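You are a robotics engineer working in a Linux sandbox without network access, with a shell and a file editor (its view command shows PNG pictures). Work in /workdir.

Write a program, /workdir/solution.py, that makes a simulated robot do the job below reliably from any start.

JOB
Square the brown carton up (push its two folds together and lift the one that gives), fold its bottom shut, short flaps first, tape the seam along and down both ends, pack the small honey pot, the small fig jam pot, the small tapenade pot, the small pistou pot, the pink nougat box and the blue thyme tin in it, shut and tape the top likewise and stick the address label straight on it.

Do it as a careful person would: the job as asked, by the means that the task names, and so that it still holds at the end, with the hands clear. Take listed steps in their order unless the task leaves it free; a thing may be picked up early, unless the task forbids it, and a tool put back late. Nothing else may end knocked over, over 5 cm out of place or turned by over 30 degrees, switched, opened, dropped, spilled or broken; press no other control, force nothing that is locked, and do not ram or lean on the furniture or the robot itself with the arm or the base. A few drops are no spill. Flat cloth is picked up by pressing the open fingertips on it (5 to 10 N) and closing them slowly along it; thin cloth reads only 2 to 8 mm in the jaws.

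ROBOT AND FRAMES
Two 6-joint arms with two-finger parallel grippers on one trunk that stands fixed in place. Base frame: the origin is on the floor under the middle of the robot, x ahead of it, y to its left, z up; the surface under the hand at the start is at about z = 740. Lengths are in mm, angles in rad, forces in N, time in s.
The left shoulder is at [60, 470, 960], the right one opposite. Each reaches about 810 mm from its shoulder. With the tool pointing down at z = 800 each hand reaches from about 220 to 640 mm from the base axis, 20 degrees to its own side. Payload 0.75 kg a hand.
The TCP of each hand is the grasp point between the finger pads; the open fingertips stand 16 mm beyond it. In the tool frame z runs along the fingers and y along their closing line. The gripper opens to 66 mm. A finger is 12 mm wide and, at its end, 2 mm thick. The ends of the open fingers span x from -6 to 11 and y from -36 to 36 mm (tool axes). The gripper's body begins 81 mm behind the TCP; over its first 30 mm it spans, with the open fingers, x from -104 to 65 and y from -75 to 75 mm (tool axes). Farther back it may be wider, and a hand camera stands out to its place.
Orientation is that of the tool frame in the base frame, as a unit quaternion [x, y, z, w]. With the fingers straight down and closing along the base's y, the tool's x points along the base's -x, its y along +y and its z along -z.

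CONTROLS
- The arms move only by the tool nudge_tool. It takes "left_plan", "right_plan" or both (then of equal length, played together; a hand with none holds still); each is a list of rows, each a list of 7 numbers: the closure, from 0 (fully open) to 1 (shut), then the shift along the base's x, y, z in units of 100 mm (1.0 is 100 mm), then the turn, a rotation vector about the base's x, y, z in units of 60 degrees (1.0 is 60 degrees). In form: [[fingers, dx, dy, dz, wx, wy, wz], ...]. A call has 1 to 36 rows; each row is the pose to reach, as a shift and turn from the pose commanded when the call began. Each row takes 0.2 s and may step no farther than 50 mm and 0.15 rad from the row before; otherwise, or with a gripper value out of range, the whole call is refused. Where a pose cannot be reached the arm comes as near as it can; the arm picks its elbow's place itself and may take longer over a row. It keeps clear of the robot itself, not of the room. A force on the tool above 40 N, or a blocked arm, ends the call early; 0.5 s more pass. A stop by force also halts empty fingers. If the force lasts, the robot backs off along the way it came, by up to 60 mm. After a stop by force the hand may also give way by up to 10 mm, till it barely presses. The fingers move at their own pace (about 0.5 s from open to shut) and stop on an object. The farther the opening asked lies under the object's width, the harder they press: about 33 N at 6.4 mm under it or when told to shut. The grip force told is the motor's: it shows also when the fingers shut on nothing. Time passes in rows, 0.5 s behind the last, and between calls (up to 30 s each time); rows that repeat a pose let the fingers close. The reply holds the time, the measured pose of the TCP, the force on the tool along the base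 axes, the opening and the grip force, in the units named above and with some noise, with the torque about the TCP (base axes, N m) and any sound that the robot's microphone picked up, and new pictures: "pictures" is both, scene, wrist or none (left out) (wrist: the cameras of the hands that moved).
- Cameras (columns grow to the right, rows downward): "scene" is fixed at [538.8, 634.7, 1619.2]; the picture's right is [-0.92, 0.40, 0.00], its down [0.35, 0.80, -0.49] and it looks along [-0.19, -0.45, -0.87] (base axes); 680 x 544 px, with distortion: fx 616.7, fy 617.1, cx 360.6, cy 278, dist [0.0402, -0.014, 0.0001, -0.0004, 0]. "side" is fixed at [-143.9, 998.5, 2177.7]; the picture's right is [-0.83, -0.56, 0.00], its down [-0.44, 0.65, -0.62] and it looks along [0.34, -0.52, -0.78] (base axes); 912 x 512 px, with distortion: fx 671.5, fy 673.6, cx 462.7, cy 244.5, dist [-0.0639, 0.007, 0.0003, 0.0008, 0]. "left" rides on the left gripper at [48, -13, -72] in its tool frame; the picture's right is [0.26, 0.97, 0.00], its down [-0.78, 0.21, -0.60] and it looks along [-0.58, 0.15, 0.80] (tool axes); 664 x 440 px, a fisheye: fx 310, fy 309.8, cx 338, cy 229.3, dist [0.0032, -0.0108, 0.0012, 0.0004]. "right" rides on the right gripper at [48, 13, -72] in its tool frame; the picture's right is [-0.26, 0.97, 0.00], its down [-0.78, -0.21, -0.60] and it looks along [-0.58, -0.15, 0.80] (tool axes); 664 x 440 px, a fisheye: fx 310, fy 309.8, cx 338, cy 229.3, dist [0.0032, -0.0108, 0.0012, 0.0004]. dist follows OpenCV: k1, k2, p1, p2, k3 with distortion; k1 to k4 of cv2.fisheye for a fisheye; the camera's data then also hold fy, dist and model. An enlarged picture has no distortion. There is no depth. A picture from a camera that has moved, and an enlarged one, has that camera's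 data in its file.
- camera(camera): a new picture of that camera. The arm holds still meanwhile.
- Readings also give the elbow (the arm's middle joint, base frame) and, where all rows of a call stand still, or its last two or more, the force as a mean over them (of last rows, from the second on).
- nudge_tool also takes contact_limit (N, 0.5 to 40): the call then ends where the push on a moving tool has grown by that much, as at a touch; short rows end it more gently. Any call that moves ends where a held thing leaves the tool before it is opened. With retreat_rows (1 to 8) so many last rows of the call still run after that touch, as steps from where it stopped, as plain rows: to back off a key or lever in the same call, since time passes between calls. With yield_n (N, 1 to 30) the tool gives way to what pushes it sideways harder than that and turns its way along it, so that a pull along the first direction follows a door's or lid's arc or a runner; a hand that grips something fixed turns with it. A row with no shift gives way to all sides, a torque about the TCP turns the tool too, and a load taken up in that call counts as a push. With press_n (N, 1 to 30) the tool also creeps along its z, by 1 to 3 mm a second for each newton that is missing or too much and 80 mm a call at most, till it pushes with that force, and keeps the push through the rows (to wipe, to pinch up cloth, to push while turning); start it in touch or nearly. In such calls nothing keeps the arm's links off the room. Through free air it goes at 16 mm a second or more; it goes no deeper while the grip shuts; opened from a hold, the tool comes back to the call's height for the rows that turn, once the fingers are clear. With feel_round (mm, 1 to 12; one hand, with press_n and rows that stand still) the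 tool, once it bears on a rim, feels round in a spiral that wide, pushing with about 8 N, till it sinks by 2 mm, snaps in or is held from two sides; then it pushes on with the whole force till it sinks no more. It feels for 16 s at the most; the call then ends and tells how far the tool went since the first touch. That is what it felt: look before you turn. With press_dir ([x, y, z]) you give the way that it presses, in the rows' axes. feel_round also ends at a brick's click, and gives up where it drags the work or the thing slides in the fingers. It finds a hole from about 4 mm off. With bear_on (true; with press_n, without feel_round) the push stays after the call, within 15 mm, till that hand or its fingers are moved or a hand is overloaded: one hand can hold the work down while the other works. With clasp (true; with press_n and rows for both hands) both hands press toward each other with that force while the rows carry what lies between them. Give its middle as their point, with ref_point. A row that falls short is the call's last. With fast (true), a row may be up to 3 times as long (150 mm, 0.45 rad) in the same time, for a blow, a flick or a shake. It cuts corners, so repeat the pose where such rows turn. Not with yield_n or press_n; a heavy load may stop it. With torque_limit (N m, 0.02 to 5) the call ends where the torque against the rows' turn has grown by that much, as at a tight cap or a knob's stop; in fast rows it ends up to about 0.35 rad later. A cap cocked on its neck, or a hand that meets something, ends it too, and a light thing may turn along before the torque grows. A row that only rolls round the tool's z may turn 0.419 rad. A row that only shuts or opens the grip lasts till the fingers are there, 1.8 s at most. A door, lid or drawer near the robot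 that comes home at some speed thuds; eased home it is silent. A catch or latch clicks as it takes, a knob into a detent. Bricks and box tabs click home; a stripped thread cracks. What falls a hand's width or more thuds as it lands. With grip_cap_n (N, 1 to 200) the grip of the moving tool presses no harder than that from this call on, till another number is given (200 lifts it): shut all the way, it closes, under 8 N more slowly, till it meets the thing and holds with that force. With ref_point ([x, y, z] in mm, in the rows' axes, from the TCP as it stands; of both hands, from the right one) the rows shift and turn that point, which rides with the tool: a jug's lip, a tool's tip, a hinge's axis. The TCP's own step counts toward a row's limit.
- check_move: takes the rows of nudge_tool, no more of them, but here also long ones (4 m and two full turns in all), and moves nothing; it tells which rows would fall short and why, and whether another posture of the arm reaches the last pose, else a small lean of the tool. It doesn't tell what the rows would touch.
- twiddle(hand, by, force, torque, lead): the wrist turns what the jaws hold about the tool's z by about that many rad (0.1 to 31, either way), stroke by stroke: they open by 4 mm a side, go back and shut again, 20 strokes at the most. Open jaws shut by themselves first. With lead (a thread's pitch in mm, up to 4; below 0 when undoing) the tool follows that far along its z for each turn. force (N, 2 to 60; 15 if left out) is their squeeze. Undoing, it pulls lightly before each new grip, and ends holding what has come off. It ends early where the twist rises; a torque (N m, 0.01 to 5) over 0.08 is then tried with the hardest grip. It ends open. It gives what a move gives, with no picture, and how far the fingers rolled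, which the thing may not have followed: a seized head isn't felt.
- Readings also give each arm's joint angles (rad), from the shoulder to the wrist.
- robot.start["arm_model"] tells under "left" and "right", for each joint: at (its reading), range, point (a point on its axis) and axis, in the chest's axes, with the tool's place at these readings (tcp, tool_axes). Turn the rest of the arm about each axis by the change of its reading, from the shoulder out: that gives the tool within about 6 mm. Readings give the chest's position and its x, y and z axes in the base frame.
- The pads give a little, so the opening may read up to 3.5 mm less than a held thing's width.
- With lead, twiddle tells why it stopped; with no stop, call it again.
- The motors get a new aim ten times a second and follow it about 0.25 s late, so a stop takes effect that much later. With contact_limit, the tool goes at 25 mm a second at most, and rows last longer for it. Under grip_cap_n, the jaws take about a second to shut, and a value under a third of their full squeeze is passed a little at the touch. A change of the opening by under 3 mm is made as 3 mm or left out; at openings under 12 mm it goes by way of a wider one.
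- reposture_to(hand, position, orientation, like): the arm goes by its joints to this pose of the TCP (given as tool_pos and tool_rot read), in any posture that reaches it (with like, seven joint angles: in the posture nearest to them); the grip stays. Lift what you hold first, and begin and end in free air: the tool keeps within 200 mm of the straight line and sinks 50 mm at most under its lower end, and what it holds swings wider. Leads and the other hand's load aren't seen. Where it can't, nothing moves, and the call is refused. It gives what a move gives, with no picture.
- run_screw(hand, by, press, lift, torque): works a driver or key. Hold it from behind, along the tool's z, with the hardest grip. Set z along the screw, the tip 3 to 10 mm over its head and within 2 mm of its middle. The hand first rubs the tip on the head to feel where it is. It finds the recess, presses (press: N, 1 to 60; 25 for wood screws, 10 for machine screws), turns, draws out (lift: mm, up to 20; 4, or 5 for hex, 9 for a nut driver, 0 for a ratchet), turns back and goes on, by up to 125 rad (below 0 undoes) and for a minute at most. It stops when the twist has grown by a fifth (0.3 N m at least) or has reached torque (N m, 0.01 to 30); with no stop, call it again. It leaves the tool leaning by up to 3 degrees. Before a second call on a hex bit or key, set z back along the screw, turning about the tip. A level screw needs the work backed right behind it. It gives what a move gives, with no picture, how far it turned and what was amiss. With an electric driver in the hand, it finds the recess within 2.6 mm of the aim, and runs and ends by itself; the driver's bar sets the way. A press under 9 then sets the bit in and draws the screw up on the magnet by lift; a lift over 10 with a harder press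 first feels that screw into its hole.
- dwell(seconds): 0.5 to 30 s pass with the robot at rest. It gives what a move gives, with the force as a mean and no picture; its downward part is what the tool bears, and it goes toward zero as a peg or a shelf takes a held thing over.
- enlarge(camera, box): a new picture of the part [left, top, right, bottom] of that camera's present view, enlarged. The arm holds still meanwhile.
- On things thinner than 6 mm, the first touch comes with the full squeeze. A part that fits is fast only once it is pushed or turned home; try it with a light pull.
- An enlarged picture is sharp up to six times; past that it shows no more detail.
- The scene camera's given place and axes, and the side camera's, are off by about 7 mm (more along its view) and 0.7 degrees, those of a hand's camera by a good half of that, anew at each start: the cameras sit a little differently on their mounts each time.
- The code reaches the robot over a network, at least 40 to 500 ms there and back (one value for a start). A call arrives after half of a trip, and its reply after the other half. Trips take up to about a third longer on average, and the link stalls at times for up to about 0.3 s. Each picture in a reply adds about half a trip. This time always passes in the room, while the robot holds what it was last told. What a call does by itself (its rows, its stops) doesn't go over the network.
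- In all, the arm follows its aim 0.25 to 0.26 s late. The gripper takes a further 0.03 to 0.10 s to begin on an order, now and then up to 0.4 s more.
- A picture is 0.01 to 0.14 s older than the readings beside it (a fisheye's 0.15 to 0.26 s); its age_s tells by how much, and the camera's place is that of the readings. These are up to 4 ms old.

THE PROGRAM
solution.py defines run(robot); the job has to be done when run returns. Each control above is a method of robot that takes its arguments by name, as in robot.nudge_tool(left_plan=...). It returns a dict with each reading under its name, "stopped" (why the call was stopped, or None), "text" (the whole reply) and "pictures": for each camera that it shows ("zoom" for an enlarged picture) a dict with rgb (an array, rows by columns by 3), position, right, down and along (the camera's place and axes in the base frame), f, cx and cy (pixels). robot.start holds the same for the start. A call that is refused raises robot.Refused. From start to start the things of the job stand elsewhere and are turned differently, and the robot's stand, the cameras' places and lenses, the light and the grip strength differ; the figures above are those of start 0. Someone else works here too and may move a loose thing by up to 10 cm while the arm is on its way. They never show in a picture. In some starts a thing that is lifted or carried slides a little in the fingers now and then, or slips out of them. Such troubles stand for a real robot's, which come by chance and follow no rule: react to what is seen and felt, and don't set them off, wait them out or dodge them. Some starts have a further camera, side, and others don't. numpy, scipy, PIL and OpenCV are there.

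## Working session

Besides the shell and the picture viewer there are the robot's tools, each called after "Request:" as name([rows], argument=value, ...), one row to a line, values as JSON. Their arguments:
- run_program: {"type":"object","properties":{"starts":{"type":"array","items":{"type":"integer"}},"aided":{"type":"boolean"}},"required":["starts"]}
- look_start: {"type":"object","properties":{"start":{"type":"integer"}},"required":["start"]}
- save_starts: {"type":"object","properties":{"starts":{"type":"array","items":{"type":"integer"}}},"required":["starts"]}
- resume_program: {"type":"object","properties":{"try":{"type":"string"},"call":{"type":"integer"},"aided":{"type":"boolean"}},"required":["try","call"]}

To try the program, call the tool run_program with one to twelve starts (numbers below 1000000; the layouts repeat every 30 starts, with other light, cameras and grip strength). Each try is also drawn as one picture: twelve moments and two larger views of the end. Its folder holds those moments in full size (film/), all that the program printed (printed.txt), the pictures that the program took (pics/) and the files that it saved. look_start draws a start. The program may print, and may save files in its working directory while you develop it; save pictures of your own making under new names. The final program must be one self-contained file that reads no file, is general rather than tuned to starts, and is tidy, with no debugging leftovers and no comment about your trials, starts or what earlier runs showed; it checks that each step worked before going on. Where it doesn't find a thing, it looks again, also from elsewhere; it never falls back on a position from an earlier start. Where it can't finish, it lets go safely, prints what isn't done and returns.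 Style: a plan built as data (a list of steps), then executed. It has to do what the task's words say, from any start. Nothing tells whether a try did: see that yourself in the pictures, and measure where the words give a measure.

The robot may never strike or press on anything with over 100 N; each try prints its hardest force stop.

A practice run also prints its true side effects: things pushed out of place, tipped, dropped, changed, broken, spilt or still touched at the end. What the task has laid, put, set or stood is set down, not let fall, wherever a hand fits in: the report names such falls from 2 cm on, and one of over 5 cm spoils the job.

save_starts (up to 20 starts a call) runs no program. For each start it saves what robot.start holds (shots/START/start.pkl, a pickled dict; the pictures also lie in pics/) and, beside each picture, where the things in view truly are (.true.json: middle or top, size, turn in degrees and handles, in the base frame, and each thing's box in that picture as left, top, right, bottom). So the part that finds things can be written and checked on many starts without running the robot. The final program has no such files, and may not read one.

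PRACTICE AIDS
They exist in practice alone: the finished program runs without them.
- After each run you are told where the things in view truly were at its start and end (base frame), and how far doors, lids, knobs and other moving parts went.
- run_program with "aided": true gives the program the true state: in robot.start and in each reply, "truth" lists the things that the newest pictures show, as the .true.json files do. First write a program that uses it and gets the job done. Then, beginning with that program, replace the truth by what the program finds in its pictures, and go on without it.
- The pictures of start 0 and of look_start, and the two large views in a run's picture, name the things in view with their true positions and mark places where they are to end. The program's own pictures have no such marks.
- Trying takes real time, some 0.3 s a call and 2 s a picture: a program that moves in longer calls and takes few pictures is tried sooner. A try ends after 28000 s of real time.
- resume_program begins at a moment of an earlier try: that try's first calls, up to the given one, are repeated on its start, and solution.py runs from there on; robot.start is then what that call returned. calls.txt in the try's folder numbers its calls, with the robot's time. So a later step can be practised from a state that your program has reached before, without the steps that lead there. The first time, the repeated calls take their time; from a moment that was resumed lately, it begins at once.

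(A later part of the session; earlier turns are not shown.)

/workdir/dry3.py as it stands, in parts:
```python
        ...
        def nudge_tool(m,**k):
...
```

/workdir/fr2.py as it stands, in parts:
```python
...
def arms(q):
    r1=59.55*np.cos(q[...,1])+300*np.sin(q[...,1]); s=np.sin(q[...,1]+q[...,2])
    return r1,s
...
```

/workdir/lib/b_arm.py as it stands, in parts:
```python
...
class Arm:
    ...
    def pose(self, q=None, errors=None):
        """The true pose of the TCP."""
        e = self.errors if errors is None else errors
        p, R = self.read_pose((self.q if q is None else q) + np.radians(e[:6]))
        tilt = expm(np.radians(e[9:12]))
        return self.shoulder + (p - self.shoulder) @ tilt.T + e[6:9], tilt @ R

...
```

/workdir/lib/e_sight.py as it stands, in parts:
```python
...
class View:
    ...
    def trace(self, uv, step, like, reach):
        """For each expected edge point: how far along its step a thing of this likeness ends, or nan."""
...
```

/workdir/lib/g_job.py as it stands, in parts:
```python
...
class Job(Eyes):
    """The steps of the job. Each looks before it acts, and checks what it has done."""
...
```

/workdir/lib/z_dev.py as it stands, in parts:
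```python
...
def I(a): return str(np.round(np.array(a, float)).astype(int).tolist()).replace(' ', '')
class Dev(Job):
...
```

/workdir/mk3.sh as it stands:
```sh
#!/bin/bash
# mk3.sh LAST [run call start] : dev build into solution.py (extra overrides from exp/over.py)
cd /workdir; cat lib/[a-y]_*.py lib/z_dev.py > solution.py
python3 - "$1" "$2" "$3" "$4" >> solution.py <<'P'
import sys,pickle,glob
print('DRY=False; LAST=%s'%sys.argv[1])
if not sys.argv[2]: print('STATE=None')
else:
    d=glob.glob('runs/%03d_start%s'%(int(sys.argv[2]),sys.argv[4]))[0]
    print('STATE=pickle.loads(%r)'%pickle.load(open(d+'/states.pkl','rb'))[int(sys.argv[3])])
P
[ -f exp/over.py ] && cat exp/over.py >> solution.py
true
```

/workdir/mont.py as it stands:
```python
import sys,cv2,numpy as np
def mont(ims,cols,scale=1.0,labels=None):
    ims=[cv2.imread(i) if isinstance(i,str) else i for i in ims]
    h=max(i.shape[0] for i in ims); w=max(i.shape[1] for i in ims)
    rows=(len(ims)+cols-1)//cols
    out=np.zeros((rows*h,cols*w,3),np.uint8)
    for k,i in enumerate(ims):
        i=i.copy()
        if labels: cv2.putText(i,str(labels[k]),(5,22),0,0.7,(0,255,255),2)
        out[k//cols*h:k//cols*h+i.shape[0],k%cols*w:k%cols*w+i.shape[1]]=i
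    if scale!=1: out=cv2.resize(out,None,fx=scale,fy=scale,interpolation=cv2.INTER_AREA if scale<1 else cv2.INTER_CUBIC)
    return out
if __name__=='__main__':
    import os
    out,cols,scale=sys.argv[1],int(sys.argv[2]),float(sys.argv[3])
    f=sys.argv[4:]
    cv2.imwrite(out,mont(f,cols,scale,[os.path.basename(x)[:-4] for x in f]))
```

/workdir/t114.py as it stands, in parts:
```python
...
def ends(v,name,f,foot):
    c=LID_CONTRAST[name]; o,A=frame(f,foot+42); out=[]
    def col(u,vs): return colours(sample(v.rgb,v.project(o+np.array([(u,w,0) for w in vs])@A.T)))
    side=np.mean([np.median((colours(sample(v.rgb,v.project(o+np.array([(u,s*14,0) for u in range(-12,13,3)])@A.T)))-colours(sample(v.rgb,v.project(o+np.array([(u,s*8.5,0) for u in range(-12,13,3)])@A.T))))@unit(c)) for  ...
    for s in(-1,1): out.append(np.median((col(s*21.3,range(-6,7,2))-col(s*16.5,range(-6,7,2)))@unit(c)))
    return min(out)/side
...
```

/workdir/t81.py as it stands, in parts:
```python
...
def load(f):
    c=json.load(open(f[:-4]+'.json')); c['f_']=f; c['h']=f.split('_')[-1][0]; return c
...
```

```bash
cd /workdir; export OMP_NUM_THREADS=1; sed -n 365,425p runs/117_start10033/calls.txt | cut -c1-150; ls runs/117_start10033/pics/*.png | tail -22 | xargs -n1 basename | tr '\n' ' '; sed -n 20,165p lib/c_rig.py
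```

```text
365 770.5 s dwell
366 770.8 s camera
367 773.4 s nudge_tool
368 776.6 s nudge_tool
369 780.3 s nudge_tool
370 782.1 s dwell
371 783.8 s nudge_tool
372 785.2 s nudge_tool
373 786.3 s nudge_tool
374 787.7 s nudge_tool
375 788.8 s nudge_tool
376 790.8 s reposture_to
377 792.1 s nudge_tool
378 793.4 s dwell
379 793.8 s camera
380 795.9 s reposture_to
381 797.2 s dwell
382 797.5 s camera
383 803.0 s reposture_to
384 804.3 s dwell
385 804.7 s camera
386 811.0 s reposture_to
387 812.4 s dwell
388 812.7 s camera
389 818.6 s reposture_to
390 820.0 s dwell
391 820.3 s camera
392 826.5 s reposture_to
393 827.8 s dwell
394 828.2 s camera
395 833.9 s reposture_to
396 835.2 s dwell
397 835.5 s camera
398 841.9 s reposture_to
399 843.2 s dwell
400 843.5 s camera
401 849.5 s reposture_to
402 850.8 s dwell
403 851.2 s camera
404 858.1 s reposture_to
405 859.5 s dwell
406 859.8 s camera
407 868.0 s reposture_to
408 869.3 s dwell
409 869.7 s camera
410 887.0 s reposture_to
411 888.7 s reposture_to
412 889.8 s nudge_tool
413 891.1 s dwell
414 891.5 s camera
415 901.1 s nudge_tool
416 904.8 s nudge_tool
417 907.7 s nudge_tool
418 909.5 s dwell
419 910.9 s nudge_tool
420 912.8 s dwell
421 914.4 s nudge_tool
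422 915.8 s nudge_tool
423 916.9 s nudge_tool
424 918.3 s nudge_tool
425 919.3 s nudge_tool
448_left.png 451_left.png 454_left.png 457_left.png 460_left.png 463_left.png 469_left.png 483_left.png 486_left.png 490_left.png 493_left.png 498_left.png 508_left.png 511_left.png 514_left.png 517_left.png 521_left.png 531_left.png 534_left.png 537_left.png 540_left.png 545_left.png             R = Rotation.from_quat(self.last[h + '_tool_rot']).as_matrix()
            arm.q = arm.read_joints(vec(*self.last[h + '_tool_pos']), R, np.delete(self.last[h + '_joint angles'], 2))
            arm.gap = self.last[h + '_finger_gap']

    def call(self, name, **args):
        try:
            reply = getattr(self.robot, name)(**args)
        except self.robot.Refused as why:
            raise Trouble(f'{name} was refused: {why}')
        self.note(reply)
        return reply

    def move(self, name, ends, **args):
        """Call a control that takes the hands to these commanded poses. Notes a stop, and a load that has left the fingers."""
        gaps, reply = {h: self.arms[h].gap for h in ends}, self.call(name, **args)
        stopped = reply['stopped'] or 'out of reach' * ('out of reach' in reply['text'])
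        for h, command in ends.items():
            self.arms[h].command = command
        if stopped:
            self.call('dwell', seconds=1)
            self.forget_goals(HANDS if reply['stopped'] else ends)
            for h in ends:
                if self.arms[h].gap < gaps[h] - 8:
                    self.arms[h].unload()
            raise Trouble(f'a move was stopped: {stopped}')

    def forget_goals(self, hands):
        """Take the hands to be at rest where they are, sagging below their commanded poses."""
        for h in hands:
            arm = self.arms[h]
            arm.sense[:], arm.trim[:] = 0, 0
            arm.command, arm.goal, arm.push = arm.read_pose(arm.lead(arm.q)), arm.pose(), NO_PUSH

    def obstacles(self, hand=None, but=()):
        boxes = [b for name, boxes in self.things.items() if name not in but for b in boxes]
        return boxes + (self.arms[OTHER[hand]].boxes() if hand else [])

    def ease(self, hand, poses, but=(), also=()):
        """How well a hand can follow these poses: 0 at best, less the nearer it gets to things or to its joints' ends."""
        arm = self.arms[hand]
        try:
            Q = arm.follow(poses, arm.posture_for(poses))
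        except Trouble:
            return -99
        room = arm.room(Q, [*self.obstacles(but=('table', *but)), *also], 66 * (1 - poses[0][2])).min()
        margins = vec(np.minimum(Q - LIMITS[:, 0], LIMITS[:, 1] - Q).min(), abs(Q[:, 4]).min(), Q[:, 2].min() - .45,
                      1.7 - abs(np.diff(Q, axis=0, prepend=Q[:1])).max(), room / 40)
        return -(np.maximum(0, .4 - margins) ** 2).sum()

    def travel(self, hand, *poses, wrist=None):
        """Go round everything to the first pose, in a posture that suits the others too."""
        arm, grip = self.arms[hand], poses[0][2]
        if grip > arm.grip:
            self.go(**{hand: (None, None, grip)})
        arm.sense[:], arm.trim[:] = 0, 0
        goal = arm.posture_for(poses) if wrist is None else arm.joints(*poses[0][:2])[wrist]
        way = arm.route(goal, self.obstacles(hand))
        while way:
            p = arm.pose(np.linspace(arm.q, way[0], 15))[0]
            if norm(p - np.linspace(p[0], p[-1], 15)).max() > 130 or p[:, 2].min() < min(p[0, 2], p[-1, 2]) - 30:
                way.insert(0, (arm.q + way[0]) / 2)
                continue
            q = arm.lead(way.pop(0))
            p, R = arm.read_pose(q)
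            self.move('reposture_to', {hand: (p, R)}, hand=hand, position=p.tolist(),
                      orientation=Rotation.from_matrix(R).as_quat().tolist(), like=np.insert(q, 2, 0).tolist())
            arm.goal, arm.push = arm.pose(), NO_PUSH
        arm.goal = poses[0][:2]
        if grip < arm.grip:
            self.go(**{hand: (None, None, grip)})

    def rows(self, ways, step, turn, start='goal'):
        """Cut the hands' waypoints into rows that are played together."""
        now = {h: (*getattr(self.arms[h], start), self.arms[h].grip, self.arms[h].push) for h in ways}
        rows = {h: [] for h in ways}
        for k in range(max(map(len, ways.values()))):
            to, turns, n = {}, {}, 1
            for h, way in ways.items():
                w = (*way[min(k, len(way) - 1)], None, None)
                to[h] = tuple(old if new is None else new for old, new in zip(now[h], w))
                turns[h] = logm(to[h][1] @ now[h][1].T)
                n = max(n, norm(to[h][0] - now[h][0]) / step, np.degrees(norm(turns[h])) / turn, norm(to[h][3] - now[h][3]) / 3)
            for h in ways:
                (p, R, _, push), n = now[h], np.ceil(n)
                rows[h] += [(p + (to[h][0] - p) * t, expm(turns[h] * t) @ R, to[h][2], push + (to[h][3] - push) * t)
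                            for t in np.arange(1, n + 1) / n]
            now = to
        return rows

    def go(self, step=25, turn=6, hold=0, limits=None, **ways):
        """Move through waypoints on straight lines."""
        rows = self.rows({h: w if isinstance(w, list) else [w] for h, w in ways.items()}, step, turn)
        commands = {}
        for h in ways:
            arm, commands[h] = self.arms[h], []
            rows[h] += rows[h][-1:] * hold
            q = arm.joints(*arm.goal, arm.q)
            for p, R, grip, push in rows[h]:
                q, old = arm.joints(p, R, q), q
                arm.sense = np.clip(arm.sense + (q - old) / np.radians(.04), -1, 1)
                commands[h].append((*arm.read_pose(arm.lead(q, push)), grip))
        commands = self.rows(commands, 48, 8.3, 'command')
        for first in range(0, len(commands[h]), 36):
            plans, ends = {}, {}
            for h in ways:
                arm, part = self.arms[h], commands[h][first:first + 36]
                plans[h + '_plan'] = [[float(grip), *((p - arm.command[0]) / 100).tolist(),
                                       *(logm(R @ arm.command[1].T) / np.radians(60)).tolist()] for p, R, grip, _ in part]
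                ends[h], arm.grip = part[-1][:2], part[-1][2]
            self.move('nudge_tool', ends, **plans, **(limits or {}))
        for h in ways:
            self.arms[h].goal, self.arms[h].push = rows[h][-1][:2], rows[h][-1][3]

    def shift(self, hand, by, grip=None, **options):
        self.go(**{hand: (self.arms[hand].goal[0] + by, None, grip, NO_PUSH)}, **options)

    def lag(self, hand, point=(0, 0, 0)):
        """Where a point of the tool is, from where it was sent: a hand that meets something stays behind."""
        (p, R), (goal, axes) = self.arms[hand].pose(), self.arms[hand].goal
        return p - goal + (R - axes) @ point

    def withdraw(self, hand):
        """Let go of anything but a load, and draw the hand back along its fingers or upward till it is clear."""
        arm, boxes, options = self.arms[hand], self.obstacles(hand), []
        p, R = arm.pose()
        squeezing = not len(arm.cargo) and arm.gap > 66 * (1 - arm.grip) + 1
        self.go(**{hand: (p, R, max(0, 1 - (arm.gap + 12) / 66) if squeezing else arm.grip, NO_PUSH)}, hold=2)
        for way in (-R[:, 2], unit(1.01 * Z - R[:, 2]), Z):
            poses, room = [], []
            while len(poses) < 12 and (not room or room[-1] < 35):
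                pose = (p + 20 * way * len(poses), R)
                try:
                    room.append(arm.room(arm.follow([pose], arm.q), boxes).min())
                except Trouble:
                    break
                poses.append(pose)
            options.append((min(room[1:] or room) + min(room[-1], 35) - len(room) / 4, poses[-1]))
        self.go(**{hand: max(options, key=lambda o: o[0])[1]}, step=12)

    def settle(self, *hands):
        """Take out what the hands are off their goals in free air."""
        for h in hands:
            arm = self.arms[h]
            arm.trim += .8 * (arm.q - arm.joints(*arm.goal, arm.q))
        self.go(**{h: (None, None) for h in hands})
```

```bash
cd /workdir; export OMP_NUM_THREADS=1; sed -n 410,452p runs/117_start10033/calls.txt | awk '{printf "%s:%s ", $1, substr($4,1,3)}'; echo; python3 - <<'P'
import glob,json,os,cv2,numpy as np
from mont import mont
F=sorted(glob.glob('runs/117_start10033/pics/*.png'))[-36:]
ims=[];L=[]
for f in F:
    c=json.load(open(f[:-4]+'.json')); n=int(os.path.basename(f)[:3])
    print(n,np.round(c['position']).astype(int).tolist(),np.round(c['along'],1).tolist(),end=' | ') if n in (425,431,435,441,445,451,454,457,460,463,469,483,493,498,521,545) else 0
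    if n in (457,460,463,469,483,486,490,493,498): ims.append(cv2.resize(cv2.imread(f),(442,293))); L.append(str(n))
cv2.imwrite('v/a.png',mont(ims,3,1,L))
P
```

```text
410:rep 411:rep 412:nud 413:dwe 414:cam 415:nud 416:nud 417:nud 418:dwe 419:nud 420:dwe 421:nud 422:nud 423:nud 424:nud 425:nud 426:rep 427:dwe 428:cam 429:rep 430:dwe 431:cam 432:rep 433:dwe 434:cam 435:rep 436:dwe 437:cam 438:rep 439:rep 440:nud 441:dwe 442:cam 443:nud 444:dwe 445:nud 446:nud 447:nud 448:nud 449:rep 450:dwe 451:cam 452:rep 
435 [263, 347, 1079] [-0.2, -0.1, -1.0] | 441 [150, 220, 1045] [0.3, 0.1, -1.0] | 451 [372, 398, 1118] [-0.0, 0.1, -1.0] | 454 [5, 266, 1026] [0.9, 0.3, -0.4] | 457 [221, 351, 987] [0.6, -0.1, -0.8] | 460 [279, 333, 1174] [0.7, 0.0, -0.8] | 463 [310, 280, 991] [0.6, -0.2, -0.8] | 469 [321, 267, 918] [0.0, -0.2, -1.0] | 483 [250, 306, 1158] [0.1, -0.4, -0.9] | 493 [286, 287, 990] [0.4, -0.5, -0.8] | 498 [291, 264, 924] [-0.0, -0.2, -1.0] | 521 [292, 264, 924] [-0.0, -0.2, -1.0] | 545 [291, 263, 925] [-0.0, -0.2, -1.0] | 
```

View /workdir/v/a.png

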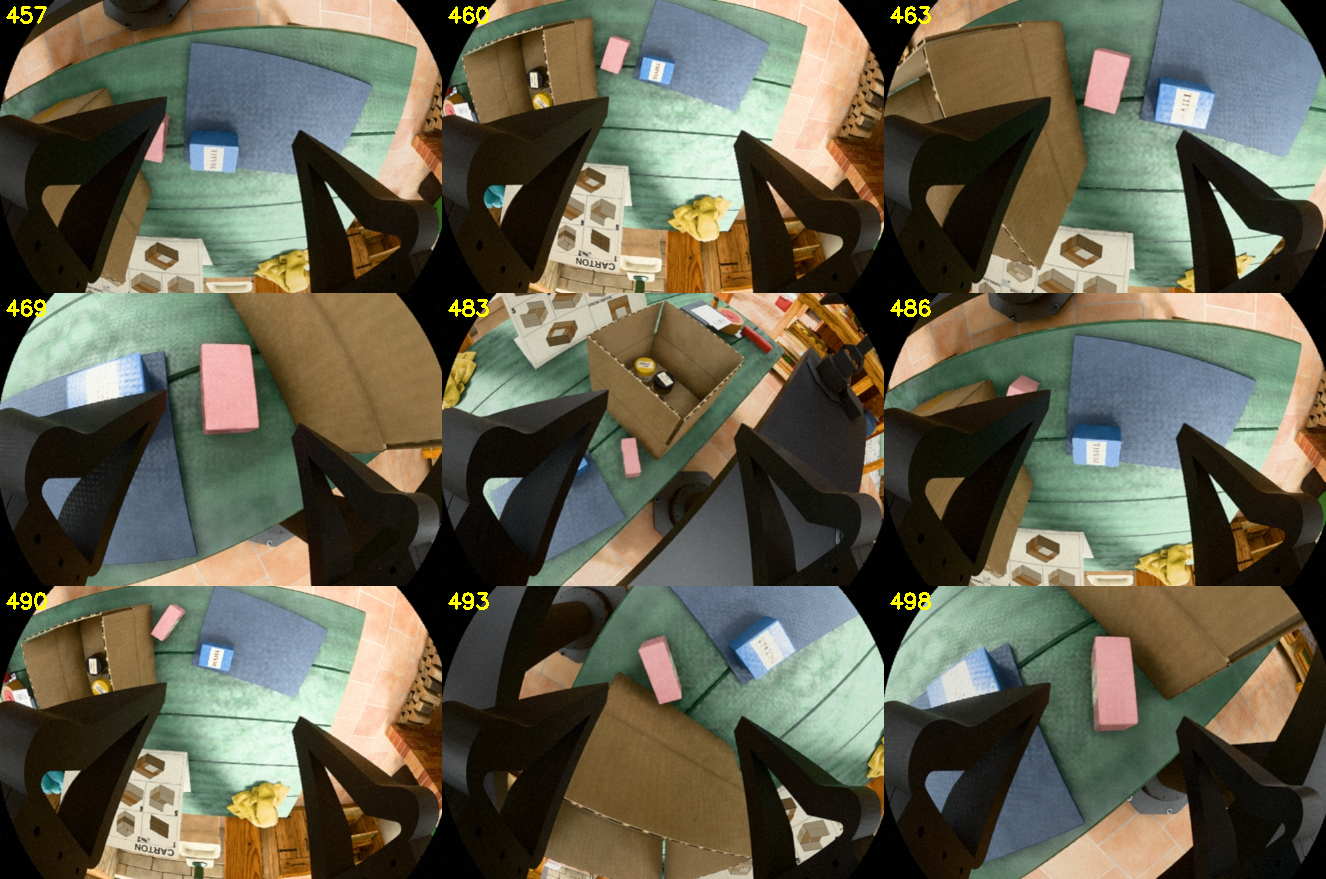

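```bash
cd /workdir; export OMP_NUM_THREADS=1; cat > exp/over.py <<'P'
_mv=Job.move
def move(s,name,ends,**a):
    q0={h:s.arms[h].q for h in ends}; c0={h:s.arms[h].command for h in ends}; n=len(s.trace)
    try: return _mv(s,name,ends,**a)
    except Trouble as t:
        if 'held thing' not in str(t) and len(s.trace)>n:
            s.trace[n]['args']=a; s.trace[n]['c0']=c0; s.trace[n]['q0']=q0
            print('\n!!',s.n,[e[:260] for e in s.trace[n]['extra']],{h:(I(np.degrees(q0[h])),I(np.degrees(s.arms[h].q)),I(s.arms[h].pose()[0]),I(ends[h][0])) for h in ends})
        raise
Dev.move=move
P
./mk3.sh 28; sed -n 1,194p lib/b_arm.py | grep -n "LIMITS =" ; sed -n '/def put_gun/,/def stow_gun/p' lib/g_job.py;  sed -n '/def stow_gun/,/^    def [a-z_]*(.*:$/p' lib/g_job.py | head -30
```

```text
4:LIMITS = np.array([[-3.054, 3.054], [-1.815, 1.2217], [0.035, 2.75], [-3.054, 3.054], [-1.8326, 2.199], [-3.054, 3.054]])
    def put_gun(self):
        arm = self.arms['right']
        self.go(right=self.gun_pose(*GUN_ROLL[-1], 25), step=15)
        self.go(right=self.gun_pose(*GUN_ROLL[-1]), step=6)
        arm.unload()
        self.go(right=[self.gun_pose(*r) for r in GUN_ROLL[-2::-1]], step=10, turn=4)
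        self.go(right=(None, None, .3), hold=2)
        self.shift('right', 90 * Z)
        self.things['gun'] = gun_boxes(self.gun)

    def stow_gun(self):
    def stow_gun(self):
        """Put the tape gun down, and see that it lies where it belongs."""
        if not self.arms['right'].load:
            self.take_gun()
        self.put_gun()
        self.see_gun(self.gun, (110, 110, 45), 320)
        self.stowed = norm((self.gun - self.gun_home)[:2]) < 35 and abs(self.gun - self.gun_home)[2] < 20
        if not self.stowed:
            raise Trouble('the tape gun is not back in its place')

    def roller(self, x, z, pitch, along=0, down=0):
```

Request:
run_program(starts=[10033,10032], aided=true)

```text
start 10033: the program ran to its end; ended at 1130 s after 529 calls; force stops 0; side effects: none; picture: runs/118_start10033/film.png
truly, at the start (base frame, mm): brown carton middle [440.0, 125.0, 742.0], turned -90.0 degrees; small honey pot middle [346.0, 492.0, 769.0], turned -14.0 degrees; brown carton inside top [400.0, 125.0, 838.0], turned -90.0 degrees; small fig jam pot middle [432.0, 471.0, 769.0], turned -14.0 degrees; small tapenade pot middle [326.0, 413.0, 769.0], turned -14.0 degrees; small pistou pot middle [412.0, 391.0, 769.0], turned -14.0 degrees; pink nougat box middle [307.0, 333.0, 762.0], turned -14.0 degrees; blue thyme tin middle [392.0, 312.0, 765.0], turned -14.0 degrees; address label middle [492.0, -265.0, 815.0], turned -90.0 degrees; brown carton back bottom flap middle [346.0, -65.0, 752.0], turned to 0.0 degrees (shut 90.0, open 0.0); brown carton right bottom flap middle [350.0, -75.0, 745.0], turned to -0.0 degrees (shut 90.0, open 0.0); brown carton left bottom flap middle [350.0, 135.0, 749.0], turned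 to 0.0 degrees (shut 90.0, open 0.0); brown carton front bottom flap middle [346.0, 125.0, 742.0], turned to 0.0 degrees (shut 90.0, open 0.0); preserves board middle [369.0, 402.0, 744.0], turned -14.0 degrees; brown carton back wall middle [440.0, -65.0, 752.0], turned to 178.0 degrees (shut 90.0, open 0.0); brown carton right wall middle [440.0, -75.0, 745.0], turned to 2.0 degrees (shut 90.0, open 0.0)
truly, at the end (base frame, mm): brown carton middle [403.0, 66.0, 787.0], turned 1.0 degrees; small honey pot middle [476.0, -65.0, 768.0], turned -136.0 degrees; brown carton inside top [404.0, -30.0, 748.0], turned 1.0 degrees; small fig jam pot middle [473.0, 2.0, 768.0], turned -52.0 degrees; small tapenade pot middle [417.0, -70.0, 768.0], turned -8.0 degrees; small pistou pot middle [425.0, 9.0, 768.0], turned -31.0 degrees; pink nougat box middle [341.0, -62.0, 761.0], turned -91.0 degrees; blue thyme tin middle [347.0, 2.0, 764.0], turned -91.0 degrees; address label middle [492.0, -265.0, 815.0], turned -90.0 degrees; brown carton right top flap middle [466.0, -31.0, 829.0], turned to 90.0 degrees (shut 90.0, open 0.0); brown carton right wall middle [514.0, -30.0, 787.0], turned to 88.3 degrees (shut 90.0, open 0.0); brown carton front top flap middle [404.0, 18.0, 833.0], turned to 90.2 degrees (shut 90.0, open 0.0); brown carton front bottom flap middle [404.0, 18.0, 742.0], turned to 90.0 degrees (shut 90.0, open 0.0); brown carton back top flap middle [410.0, -79.0, 833.0], turned to 90.2 degrees (shut 90.0, open 0.0); brown carton left top flap middle [348.0, -30.0, 829.0], turned to 90.0 degrees (shut 90.0, open 0.0); carton leaflet middle [780.0, 30.0, 873.0], turned -90.0 degrees
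truly, parts that move: brown carton back bottom flap turns from 90 (shut) to 0 (open) degrees: 0 at the start, -0.1 to 90.3 on the way, 90 at the end; brown carton right bottom flap turns from 90 (shut) to 0 (open) degrees: -0 at the start, -0 to 124.6 on the way, 89.8 at the end; brown carton left bottom flap turns from 90 (shut) to 0 (open) degrees: 0 at the start, 0 to 124.5 on the way, 89.8 at the end; brown carton front bottom flap turns from 90 (shut) to 0 (open) degrees: 0 at the start, -2.1 to 90.3 on the way, 90 at the end; brown carton back wall turns from 90 (shut) to 0 (open) degrees: 178 at the start, 45 to 178 on the way, 91.7 at the end; brown carton right wall turns from 90 (shut) to 0 (open) degrees: 2 at the start, 2 to 135 on the way, 88.3 at the end; brown carton back top flap turns from 90 (shut) to 0 (open) degrees: 0 at the start, -0.2 to 90.3 on the way, 90.2 at the end; brown carton left wall turns from 90 (shut) to 0 (open) degrees: 2 at the start, 2 to 135 on the way, 88.3 at the end
0#0 1#56 2#65 3#80 4#100 5#115 6#129 7#142 8#175 9#188 roller-0[88,4,14] roller6[90,5,0] sway-1/-2 sway0/-3 10#228 11#237 12#237 13#251 14#266 15#277 16#297 17#317 18#337 19#357 (nougat box unseen #378) 20#381 21#402 22#402 23#413 24#426 25#437 26#468 27#481 roller-5[90,1,16] roller5[92,4,0] sway-1/-0 sway1/-0 28#520 [end] #529 1129s

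start 10032: the program ran to its end; ended at 1040 s after 535 calls; force stops 0; side effects: none; picture: runs/118_start10032/film.png
truly, at the start (base frame, mm): brown carton middle [407.0, 124.0, 742.0], turned -80.0 degrees; small honey pot middle [304.0, 417.0, 769.0], turned 68.0 degrees; brown carton inside top [368.0, 117.0, 838.0], turned -80.0 degrees; small fig jam pot middle [337.0, 498.0, 769.0], turned 68.0 degrees; small tapenade pot middle [380.0, 386.0, 769.0], turned 68.0 degrees; small pistou pot middle [413.0, 468.0, 769.0], turned 68.0 degrees; pink nougat box middle [456.0, 356.0, 762.0], turned 68.0 degrees; blue thyme tin middle [489.0, 437.0, 765.0], turned 68.0 degrees; address label middle [446.0, -258.0, 815.0], turned -87.0 degrees; brown carton back bottom flap middle [347.0, -80.0, 752.0], turned to 0.0 degrees (shut 90.0, open 0.0); brown carton left bottom flap middle [317.0, 118.0, 749.0], turned to 0.0 degrees (shut 90.0, open 0.0); brown carton right bottom flap middle [353.0, -89.0, 745.0], turned to -0.0 degrees (shut 90.0, open 0.0); brown carton front bottom flap middle [315.0, 107.0, 742.0], turned to 0.0 degrees (shut 90.0, open 0.0); brown carton back wall middle [440.0, -63.0, 752.0], turned to 178.0 degrees (shut 90.0, open 0.0); brown carton left wall middle [405.0, 134.0, 749.0], turned to 2.0 degrees (shut 90.0, open 0.0); brown carton back top flap middle [532.0, -47.0, 752.0], turned to 0.0 degrees (shut 90.0, open 0.0)
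truly, at the end (base frame, mm): brown carton middle [396.0, 66.0, 787.0], turned 1.0 degrees; small honey pot middle [472.0, -63.0, 768.0], turned -92.0 degrees; brown carton inside top [397.0, -31.0, 748.0], turned 1.0 degrees; small fig jam pot middle [468.0, 0.0, 768.0], turned -51.0 degrees; small tapenade pot middle [410.0, -73.0, 768.0], turned -163.0 degrees; small pistou pot middle [408.0, 8.0, 768.0], turned 90.0 degrees; pink nougat box middle [339.0, -61.0, 761.0], turned 90.0 degrees; blue thyme tin middle [339.0, -3.0, 764.0], turned 91.0 degrees; address label middle [446.0, -258.0, 815.0], turned -87.0 degrees; brown carton right top flap middle [459.0, -32.0, 829.0], turned to 90.0 degrees (shut 90.0, open 0.0); brown carton right wall middle [507.0, -29.0, 787.0], turned to 88.0 degrees (shut 90.0, open 0.0); brown carton front top flap middle [397.0, 18.0, 833.0], turned to 90.2 degrees (shut 90.0, open 0.0); carton leaflet middle [723.0, 48.0, 873.0], turned -87.0 degrees; brown carton right bottom flap middle [459.0, -32.0, 745.0], turned to 89.8 degrees (shut 90.0, open 0.0); brown carton front bottom flap middle [397.0, 18.0, 742.0], turned to 90.0 degrees (shut 90.0, open 0.0); brown carton back top flap middle [405.0, -79.0, 833.0], turned to 90.2 degrees (shut 90.0, open 0.0)
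truly, parts that move: brown carton back bottom flap turns from 90 (shut) to 0 (open) degrees: 0 at the start, -0.2 to 90.3 on the way, 90 at the end; brown carton left bottom flap turns from 90 (shut) to 0 (open) degrees: 0 at the start, 0 to 124.8 on the way, 89.8 at the end; brown carton right bottom flap turns from 90 (shut) to 0 (open) degrees: -0 at the start, -0 to 123.7 on the way, 89.8 at the end; brown carton front bottom flap turns from 90 (shut) to 0 (open) degrees: 0 at the start, -1.9 to 90.3 on the way, 90 at the end; brown carton back wall turns from 90 (shut) to 0 (open) degrees: 178 at the start, 45 to 178 on the way, 92 at the end; brown carton left wall turns from 90 (shut) to 0 (open) degrees: 2 at the start, 2 to 135 on the way, 88 at the end; brown carton back top flap turns from 90 (shut) to 0 (open) degrees: 0 at the start, -0.4 to 90.3 on the way, 90.2 at the end; brown carton left top flap turns from 90 (shut) to 0 (open) degrees: 0 at the start, 0 to 105.8 on the way, 90 at the end
0#0 1#56 2#65 3#80 4#100 5#115 6#129 7#142 8#175 9#188 roller-6[91,-1,15] roller7[94,6,0] sway0/-1 sway0/-2 10#228 11#237 12#237 (carton unseen #251) (carton unseen #254) 13#258 14#275 15#286 16#306 17#326 18#346 19#366 20#387 21#408 22#408 23#419 24#432 25#443 26#474 27#487 roller-3[91,1,13] roller7[95,4,0] sway-2/-0 sway0/-0 28#526 [end] #535 1040s
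```

```bash
cd /workdir; cat > solution.py <<'P'
import numpy as np
from scipy.spatial.transform import Rotation
def run(robot):
    r=robot.dwell(seconds=.5); R=Rotation.from_quat(r['left_tool_rot']).as_matrix()
    print(r['left_tool_pos'],np.round(R[:,2],2),np.round(R[:,0],2),np.round(np.degrees(r['left_joint angles'])),r['left_elbow'])
    d=(60*R[:,2]-np.array([0,0,25.]))/100
    rows=[[0,*(d*t).tolist(),0,0,0] for t in np.linspace(.1,1,10)]
    print(robot.check_move(left_plan=rows)['text'][:900])
    r=robot.nudge_tool(left_plan=rows); print(r['text'][:700])
P
```

```text
(no output)
```

Request:
resume_program(try="117_start10033", call=442)

```text
start 10033: the program ran to its end; ended at 971 s after 3 calls; force stops 0; side effects: none; picture: runs/119_start10033/film.png
truly, at the start (base frame, mm): brown carton middle [440.0, 125.0, 742.0], turned -90.0 degrees; small honey pot middle [346.0, 492.0, 769.0], turned -14.0 degrees; brown carton inside top [400.0, 125.0, 838.0], turned -90.0 degrees; small fig jam pot middle [432.0, 471.0, 769.0], turned -14.0 degrees; small tapenade pot middle [326.0, 413.0, 769.0], turned -14.0 degrees; small pistou pot middle [412.0, 391.0, 769.0], turned -14.0 degrees; pink nougat box middle [307.0, 333.0, 762.0], turned -14.0 degrees; blue thyme tin middle [392.0, 312.0, 765.0], turned -14.0 degrees; address label middle [492.0, -265.0, 815.0], turned -90.0 degrees; brown carton back bottom flap middle [346.0, -65.0, 752.0], turned to 0.0 degrees (shut 90.0, open 0.0); brown carton right bottom flap middle [350.0, -75.0, 745.0], turned to -0.0 degrees (shut 90.0, open 0.0); brown carton left bottom flap middle [350.0, 135.0, 749.0], turned to 0.0 degrees (shut 90.0, open 0.0); brown carton front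 bottom flap middle [346.0, 125.0, 742.0], turned to 0.0 degrees (shut 90.0, open 0.0); preserves board middle [369.0, 402.0, 744.0], turned -14.0 degrees; brown carton back wall middle [440.0, -65.0, 752.0], turned to 178.0 degrees (shut 90.0, open 0.0); brown carton right wall middle [440.0, -75.0, 745.0], turned to 2.0 degrees (shut 90.0, open 0.0)
truly, at the end (base frame, mm): brown carton middle [396.0, 173.0, 787.0], turned 0.0 degrees; small honey pot middle [467.0, 44.0, 768.0], turned -136.0 degrees; brown carton inside top [396.0, 76.0, 748.0], turned 0.0 degrees; small fig jam pot middle [467.0, 107.0, 768.0], turned -54.0 degrees; small tapenade pot middle [408.0, 38.0, 768.0], turned -8.0 degrees; small pistou pot middle [408.0, 114.0, 768.0], turned -32.0 degrees; pink nougat box middle [328.0, 214.0, 760.0], turned -26.0 degrees; blue thyme tin middle [398.0, 313.0, 765.0], turned -9.0 degrees; address label middle [492.0, -265.0, 815.0], turned -90.0 degrees; brown carton front bottom flap middle [396.0, 125.0, 742.0], turned to 90.1 degrees (shut 90.0, open 0.0); brown carton front top flap middle [396.0, 172.0, 881.0], turned to 1.1 degrees (shut 90.0, open 0.0); brown carton left wall middle [292.0, 76.0, 787.0], turned to 88.2 degrees (shut 90.0, open 0.0); brown carton left bottom flap middle [340.0, 78.0, 746.0], turned to 89.9 degrees (shut 90.0, open 0.0); brown carton left top flap middle [292.0, 76.0, 877.0], turned to -0.1 degrees (shut 90.0, open 0.0); preserves board middle [369.0, 402.0, 744.0], turned -14.0 degrees; brown carton right bottom flap middle [457.0, 75.0, 746.0], turned to 89.8 degrees (shut 90.0, open 0.0)
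truly, parts that move: brown carton back bottom flap turns from 90 (shut) to 0 (open) degrees: 0 at the start, -0.1 to 90.3 on the way, 90.1 at the end; brown carton right bottom flap turns from 90 (shut) to 0 (open) degrees: -0 at the start, -0 to 124.2 on the way, 89.8 at the end; brown carton left bottom flap turns from 90 (shut) to 0 (open) degrees: 0 at the start, 0 to 124.3 on the way, 89.9 at the end; brown carton front bottom flap turns from 90 (shut) to 0 (open) degrees: 0 at the start, -2.1 to 90.3 on the way, 90.1 at the end; brown carton back wall turns from 90 (shut) to 0 (open) degrees: 178 at the start, 45 to 178 on the way, 91.8 at the end; brown carton right wall turns from 90 (shut) to 0 (open) degrees: 2 at the start, 2 to 135 on the way, 88.2 at the end; brown carton back top flap turns from 90 (shut) to 0 (open) degrees: 0 at the start, -0.6 to 0.4 on the way, 0.4 at the end; brown carton left wall turns from 90 (shut) to 0 (open) degrees: 2 at the start, 2 to 135 on the way, 88.2 at the end
[291.1, 246.2, 838.1] [ 0.43 -0.54 -0.73] [ 0.42 -0.6   0.68] [  39.    1.    0.  155.  -26.  -21. -168.] [112.0, 428.1, 1258.0]
left hand would fall short: row 9, 10 (row 9: joint 6 at its end (1 is at the shoulder); short by 10.0 mm and 0.017 rad; another posture of the arm reaches the last pose)
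clock: 970.5
left_tool_pos: [309.7, 222.5, 784.8]
left_tool_rot: [0.829, -0.425, 0.327, 0.159]
left_ft_force: [-3.4, 2.0, 3.5]
left_ft_torque: [0.11, 0.14, 0.13]
left_finger_gap: 66.0
left_grasp_force: 0.0
left_joint angles: [0.691, 0.33, 0.0, 2.594, -0.318, -0.534, -3.063]
left_elbow: [178.1, 372.0, 1224.9]
left hand out of reach, approached as far as the arm can: row 9 (row 9: joint 6 at its end (1 is at the shoulder); short by 10.0 mm and 0.017 rad)
right_tool_pos: [285.9, -91.4, 1114.3]
right_tool_rot: [-0.439, 0.878, 0.1, 0.161]
right_ft_force: [0.7, 1.2, 0.0]
right_ft_torque: [-0.01, 0.02, 0.01]
right_finger_gap: 66.0
right_grasp_force: 0.0
right_joint angles: [1.035, 0.033, 0.0, 1.398
```

```bash
cd /workdir; cp old/solution116.py solution.py; sed -n '/def joints/,/def skin/p' lib/b_arm.py; cat t121.py t124.py
```

```text
    def joints(self, p, R, near=None):
        """The joint readings at which the TCP truly has this pose."""
        e, tilt = self.errors, expm(np.radians(self.errors[9:12]))
        return self.read_joints(self.shoulder + (p - e[6:9] - self.shoulder) @ tilt, tilt.T @ R, near) - np.radians(e[:6])

    def tip(self, point=(0, 0, 16)):
        p, R = self.pose()
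        return p + R @ vec(*point)

    def lead(self, q, push=NO_PUSH):
        """The joint aim that brings the soft joints to rest at q while the TCP exerts a force and a torque (N, N m)."""
        F, elbow, wrist = self.links(q)
        origins = np.array([self.shoulder, self.shoulder, elbow, wrist, wrist, wrist])
        axes = np.array([f[:, k] for f, k in zip(F, (2, 1, 1, 2, 1, 2))]) * self.signs[:, None]

        def torque(kg, point, link=5):
            return np.cross(point - origins, axes)[:, 2] * 9.81e-3 * kg * (np.arange(6) <= link)

        own = (torque(.79, self.shoulder + F[1] @ vec(20, 0, 206), 1) + torque(.32, elbow + 105 * F[2][:, 2], 2)
               + torque(.41, elbow + 250 * F[2][:, 2], 3) + torque(.115, wrist + 46 * F[4][:, 2], 4)
               + torque(.55, wrist + F[5] @ vec(-12, 0, 112)))
        load = torque(self.load[0], wrist + F[5] @ (self.load[1] + HAND * Z)) if self.load else 0
        load = load - np.cross(axes, wrist + HAND * F[5][:, 2] - origins) @ push[:3] / 1000 - axes @ push[3:]
        return q - SAG * own - GIVE * load + (BAND + BAND_PER_NM * abs(own + load)) * self.sense - self.trim

    def boxes(self, q=None):
        """The arm as an obstacle."""
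        q = self.q if q is None else q
        p, R = self.pose(q)
        F, elbow, _ = self.links(q)
        parts = [(p + R @ c, R, half) for c, _, half in hand_boxes(self.side, 66 * (1 - self.grip)).values()]
        if len(self.cargo):
            parts.append(box(self.cargo.min(0), self.cargo.max(0), p, R))
        return parts + [box((-30, -42, -30), (30, 42, 325), elbow, F[2]), box((-30, -50, 0), (85, 50, 330), self.shoulder, F[1])]

    def skin(self, q, gap=None):
from t120 import *
def lay(j,s):
    L=layout(s); j.goods={}
    for n in GOODS:
        t=[t for k,t in L.items() if k.endswith(n)]
        if not t: return False
        t=t[0]; j.goods[n]=V(*t['centre'][:2],t['yaw']+90*(t['size'][0]<t['size'][1])); j.things[n]=[good_box(n,j.goods[n])]
    j.spots=[p[:2] for p in j.goods.values()]; middle,size,turn=cv2.minAreaRect(np.float32(j.spots)); half=V(*size)/2+45
    j.things['board']=[box((*-half,0),(*half,8),*frame((*middle,turn)))]; return True
if __name__=='__main__':
  j=job(92,5029,284); name='honey pot'
  for s in range(int(sys.argv[1]),30,2):
    if not lay(j,s): continue
    t0=time.time(); R=[]
    for x in range(260,621,40):
        for y in range(260,541,40):
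            m=V(x,y,TABLE+24)
            if box_distance(m-24*Z,j.things['board'][0])<28: continue
            e=[max(j.ease_at(name,m,aim(-Z,rot(Z,az)@X)@rot(Y,p)) for az in range(0,360,30)) for p in(41,-49)]
            R.append((sum(e),x,y))
    R.sort(reverse=True); print(s,I(j.things['board'][0][0][:2]),[(round(a,2),x,y) for a,x,y in R[:5]],'%.0fs'%(time.time()-t0))
# plan-only: how many moves from a random fall till upright on the board
from t121 import *
j=job(92,5029,284); rng=np.random.default_rng(int(sys.argv[2]))
for s in range(int(sys.argv[1]),30,2):
    if not lay(j,s): continue
    k=rng.integers(6); name=list(GOODS)[k]; size=GOODS[name]
    for n in list(GOODS)[:k]: j.things.pop(n)
    while True:
        p=V(rng.uniform(330,520),rng.uniform(200,330),0); foot=BOARD if j.on_board(p) else TABLE
        att=[EYE3,rot(Y,90),rot(Y,180),rot(X,90)][rng.integers(3 if size is POT else 4)]; lying=rot(Z,rng.uniform(0,360))@att; m=p+(foot+abs(lying[2])@size/2)*Z
        if min(box_distance(box_skin((m,lying,.45*size),10),b).min() for b in j.obstacles(but=('table','board',name)))>1: break
    if lying[2,2]>.5: continue
    print(s,name[:3],I(m),I(10*lying[:,2]),end=' '); t0=time.time()
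    for n in range(6):
        _,b,a,w,t=j.turning_grip(name,m,lying); end,yaw=j.resting_place(name,m,b,a,t)
        print(f'| {j.ease_with(name,j.reach_for(m,b)):.2f}/{j.ease_with(name,j.carrying(m,b,end,yaw@a)[1:]):.2f} z{t[2,2]:.0f}{I(end[:2])}',end=' '); m,lying=end+3*Z,yaw@t
        if t[2,2]>.5 and j.on_board(m): break
    else: print('FAIL',end=' ')
    print('%.0fs'%(time.time()-t0))
```

```bash
cd /workdir; sed -n '/def skin/,$p' lib/b_arm.py | sed -n '/def follow/,/def route/p;/def posture_for/,/^$/p' | head -50; sed -n '/def read_joints/,/^$/p' lib/b_arm.py; head -12 t120.py | cut -c1-220
```

```text
    def follow(self, poses, q):
        out = []
        for w in poses:
            q = self.joints(w[0], w[1], q)
            out.append(q)
        return np.array(out)

    def posture_for(self, poses):
    def posture_for(self, poses):
        """Joints for the first pose from which the others follow well inside the joints' ranges."""
        """Joints for the first pose from which the others follow well inside the joints' ranges."""
        def margin(q):
        def margin(q):
            Q = self.follow(poses, q)
            Q = self.follow(poses, q)
            ends = np.minimum(Q - LIMITS[:, 0], LIMITS[:, 1] - Q)[:, 3:].min()
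            ends = np.minimum(Q - LIMITS[:, 0], LIMITS[:, 1] - Q)[:, 3:].min()
            jump = abs(np.diff(Q, axis=0, prepend=Q[:1])).max()
            jump = abs(np.diff(Q, axis=0, prepend=Q[:1])).max()
            return min(ends, abs(Q[:, 4]).min(), 2.2 - jump, .35) - .02 * abs(q - self.q).max()
            return min(ends, abs(Q[:, 4]).min(), 2.2 - jump, .35) - .02 * abs(q - self.q).max()
        return max(self.joints(*poses[0][:2]), key=margin)
        return max(self.joints(*poses[0][:2]), key=margin)


    def route(self, goal, boxes, margin=22):
    def read_joints(self, p, R, near=None):
        """Both wrist postures for a pose as read, or the one nearer to the given joints."""
        w = p - HAND * R[:, 2] - self.shoulder
        upper, bend = norm(UPPER), np.arctan2(UPPER[0], UPPER[2])
        c = (w @ w - upper ** 2 - FORE ** 2) / (2 * upper * FORE)
        if abs(c) > 1:
            raise Trouble(f'the {self.name} hand cannot reach {np.round(p)}')
        turn, e = np.arctan2(w[1], w[0]), np.arccos(c)
        lift = np.arctan2(np.hypot(w[0], w[1]), w[2]) - np.arctan2(FORE * np.sin(e), upper + FORE * np.cos(e)) - bend
        M = (hinge(2, turn) @ hinge(1, lift + e + bend)).T @ R
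        both = [vec(turn, lift, e + bend, np.arctan2(s * M[1, 2], s * M[0, 2]), s * np.arccos(np.clip(M[2, 2], -1, 1)),
                    np.arctan2(s * M[2, 1], -s * M[2, 0])) * self.signs for s in (1, -1)]
        return both if near is None else min(both, key=lambda q: abs(q - near)[3:].sum())

from vv import *
def job(run,s,call):
    S=pickle.loads(pickle.load(open('runs/%03d_start%d/states.pkl'%(run,s),'rb'))[call]); j=Job.__new__(Job); arms=S.pop('arms'); j.__dict__.update(S); j.arms={h:Arm(h) for h in HANDS}
    for h in HANDS: j.arms[h].__dict__.update(arms[h])
    k=Carton((0,0),EYE3); k.__dict__.update(j.carton); j.carton=k; j.spots=[p[:2] for p in j.goods.values()]; j.tops=dict.fromkeys(GOODS,Z); j.packed=set(); return j
def why(j,name,middle,R):
    arm=j.arms['left']; poses=j.reach_for(middle,R)
    try: Q=arm.follow(poses,arm.posture_for(poses))
    except Trouble: return 'unreach'
    r={n:arm.room(Q,b,66).min() for n,b in j.things.items() if n!=name}; n=min([k for k in r if k not in('table','board')],key=r.get)
    return f"{j.ease_at(name,middle,R):.2f} lim{np.minimum(Q-LIMITS[:,0],LIMITS[:,1]-Q).min():.2f} q5 {abs(Q[:,4]).min():.2f} q3 {Q[:,2].min():.2f} {n[:5]}{r[n]:.0f} tab{r['table']:.0f}"
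if __name__=='__main__':
```

```bash
cd /workdir; ls; cmp solution.py old/solution116.py && echo same; export OMP_NUM_THREADS=1; python3 t81.py 117 10021 10023 10024 10026 10027; ls -la v/a.png
```

```text
burnt0.pkl
burnt1.pkl
cal1.py
cal2.py
dev.py
dry.py
dry2.py
dry3.py
exp
fall0.pkl
fall1.pkl
fr1.py
fr2.py
fr3.py
goods0.pkl
goods1.pkl
gv.pkl
k.py
lay.py
lib
mk.sh
mk2.sh
mk3.sh
mont.py
mv.py
off.py
old
pics
pr.sh
runs
shots
solution.py
src
st.py
start0
sub.py
t0.log
t1.log
t1.py
t10.py
t100.py
t101.py
t102.py
t103.py
t104.py
t105.py
t106.py
t107.py
t108.py
t109.py
t11.py
t110.py
t111.py
t112.py
t113.py
t114.py
t115.py
t116.py
t117.py
t118.py
t119.py
t12.py
t120.py
t121.py
t122.py
t123.py
t124.py
t125.py
t126.py
t127.py
t128.py
t129.py
t13.py
t130.py
t131.py
t132.py
t133.py
t134.py
t135.py
t14.py
t15.py
t16.py
t17.py
t18.py
t19.py
t2.py
t20.py
t21.py
t22.py
t23.py
t24.py
t25.py
t3.py
t30.py
t31.py
t32.py
t32_1.py
t32_3.py
t33.py
t34.py
t35.py
t36.py
t37.py
t38.py
t39.py
t4.py
t40.py
t41.py
t42.py
t43.py
t44.py
t45.py
t46.py
t47.py
t48.py
t49.py
t5.py
t50.py
t51.py
t52.py
t53.py
t54.py
t55.py
t56.py
t57.py
t58.py
t59.py
t6.py
t60.py
t61.py
t62.py
t63.py
t64.py
t65.py
t66.py
t67.py
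t68.py
t69.py
t7.py
t70.py
t71.py
t72.pkl
t72.py
t72.txt
t73.py
t74.pkl
t74.py
t75.py
t76.py
t77.pkl
t77.py
t78.py
t79.py
t8.py
t80.py
t81.py
t82.py
t83.py
t84.py
t85.py
t86.py
t87.py
t88.py
t89.py
t9.py
t90.py
t91.py
t92.py
t93.py
t94.py
t95.py
t96.py
t97.py
t98.py
t99.py
tr.py
v
vv.py
same
-rw-r--r-- 1 agent agent 2095425 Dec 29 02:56 v/a.png
```

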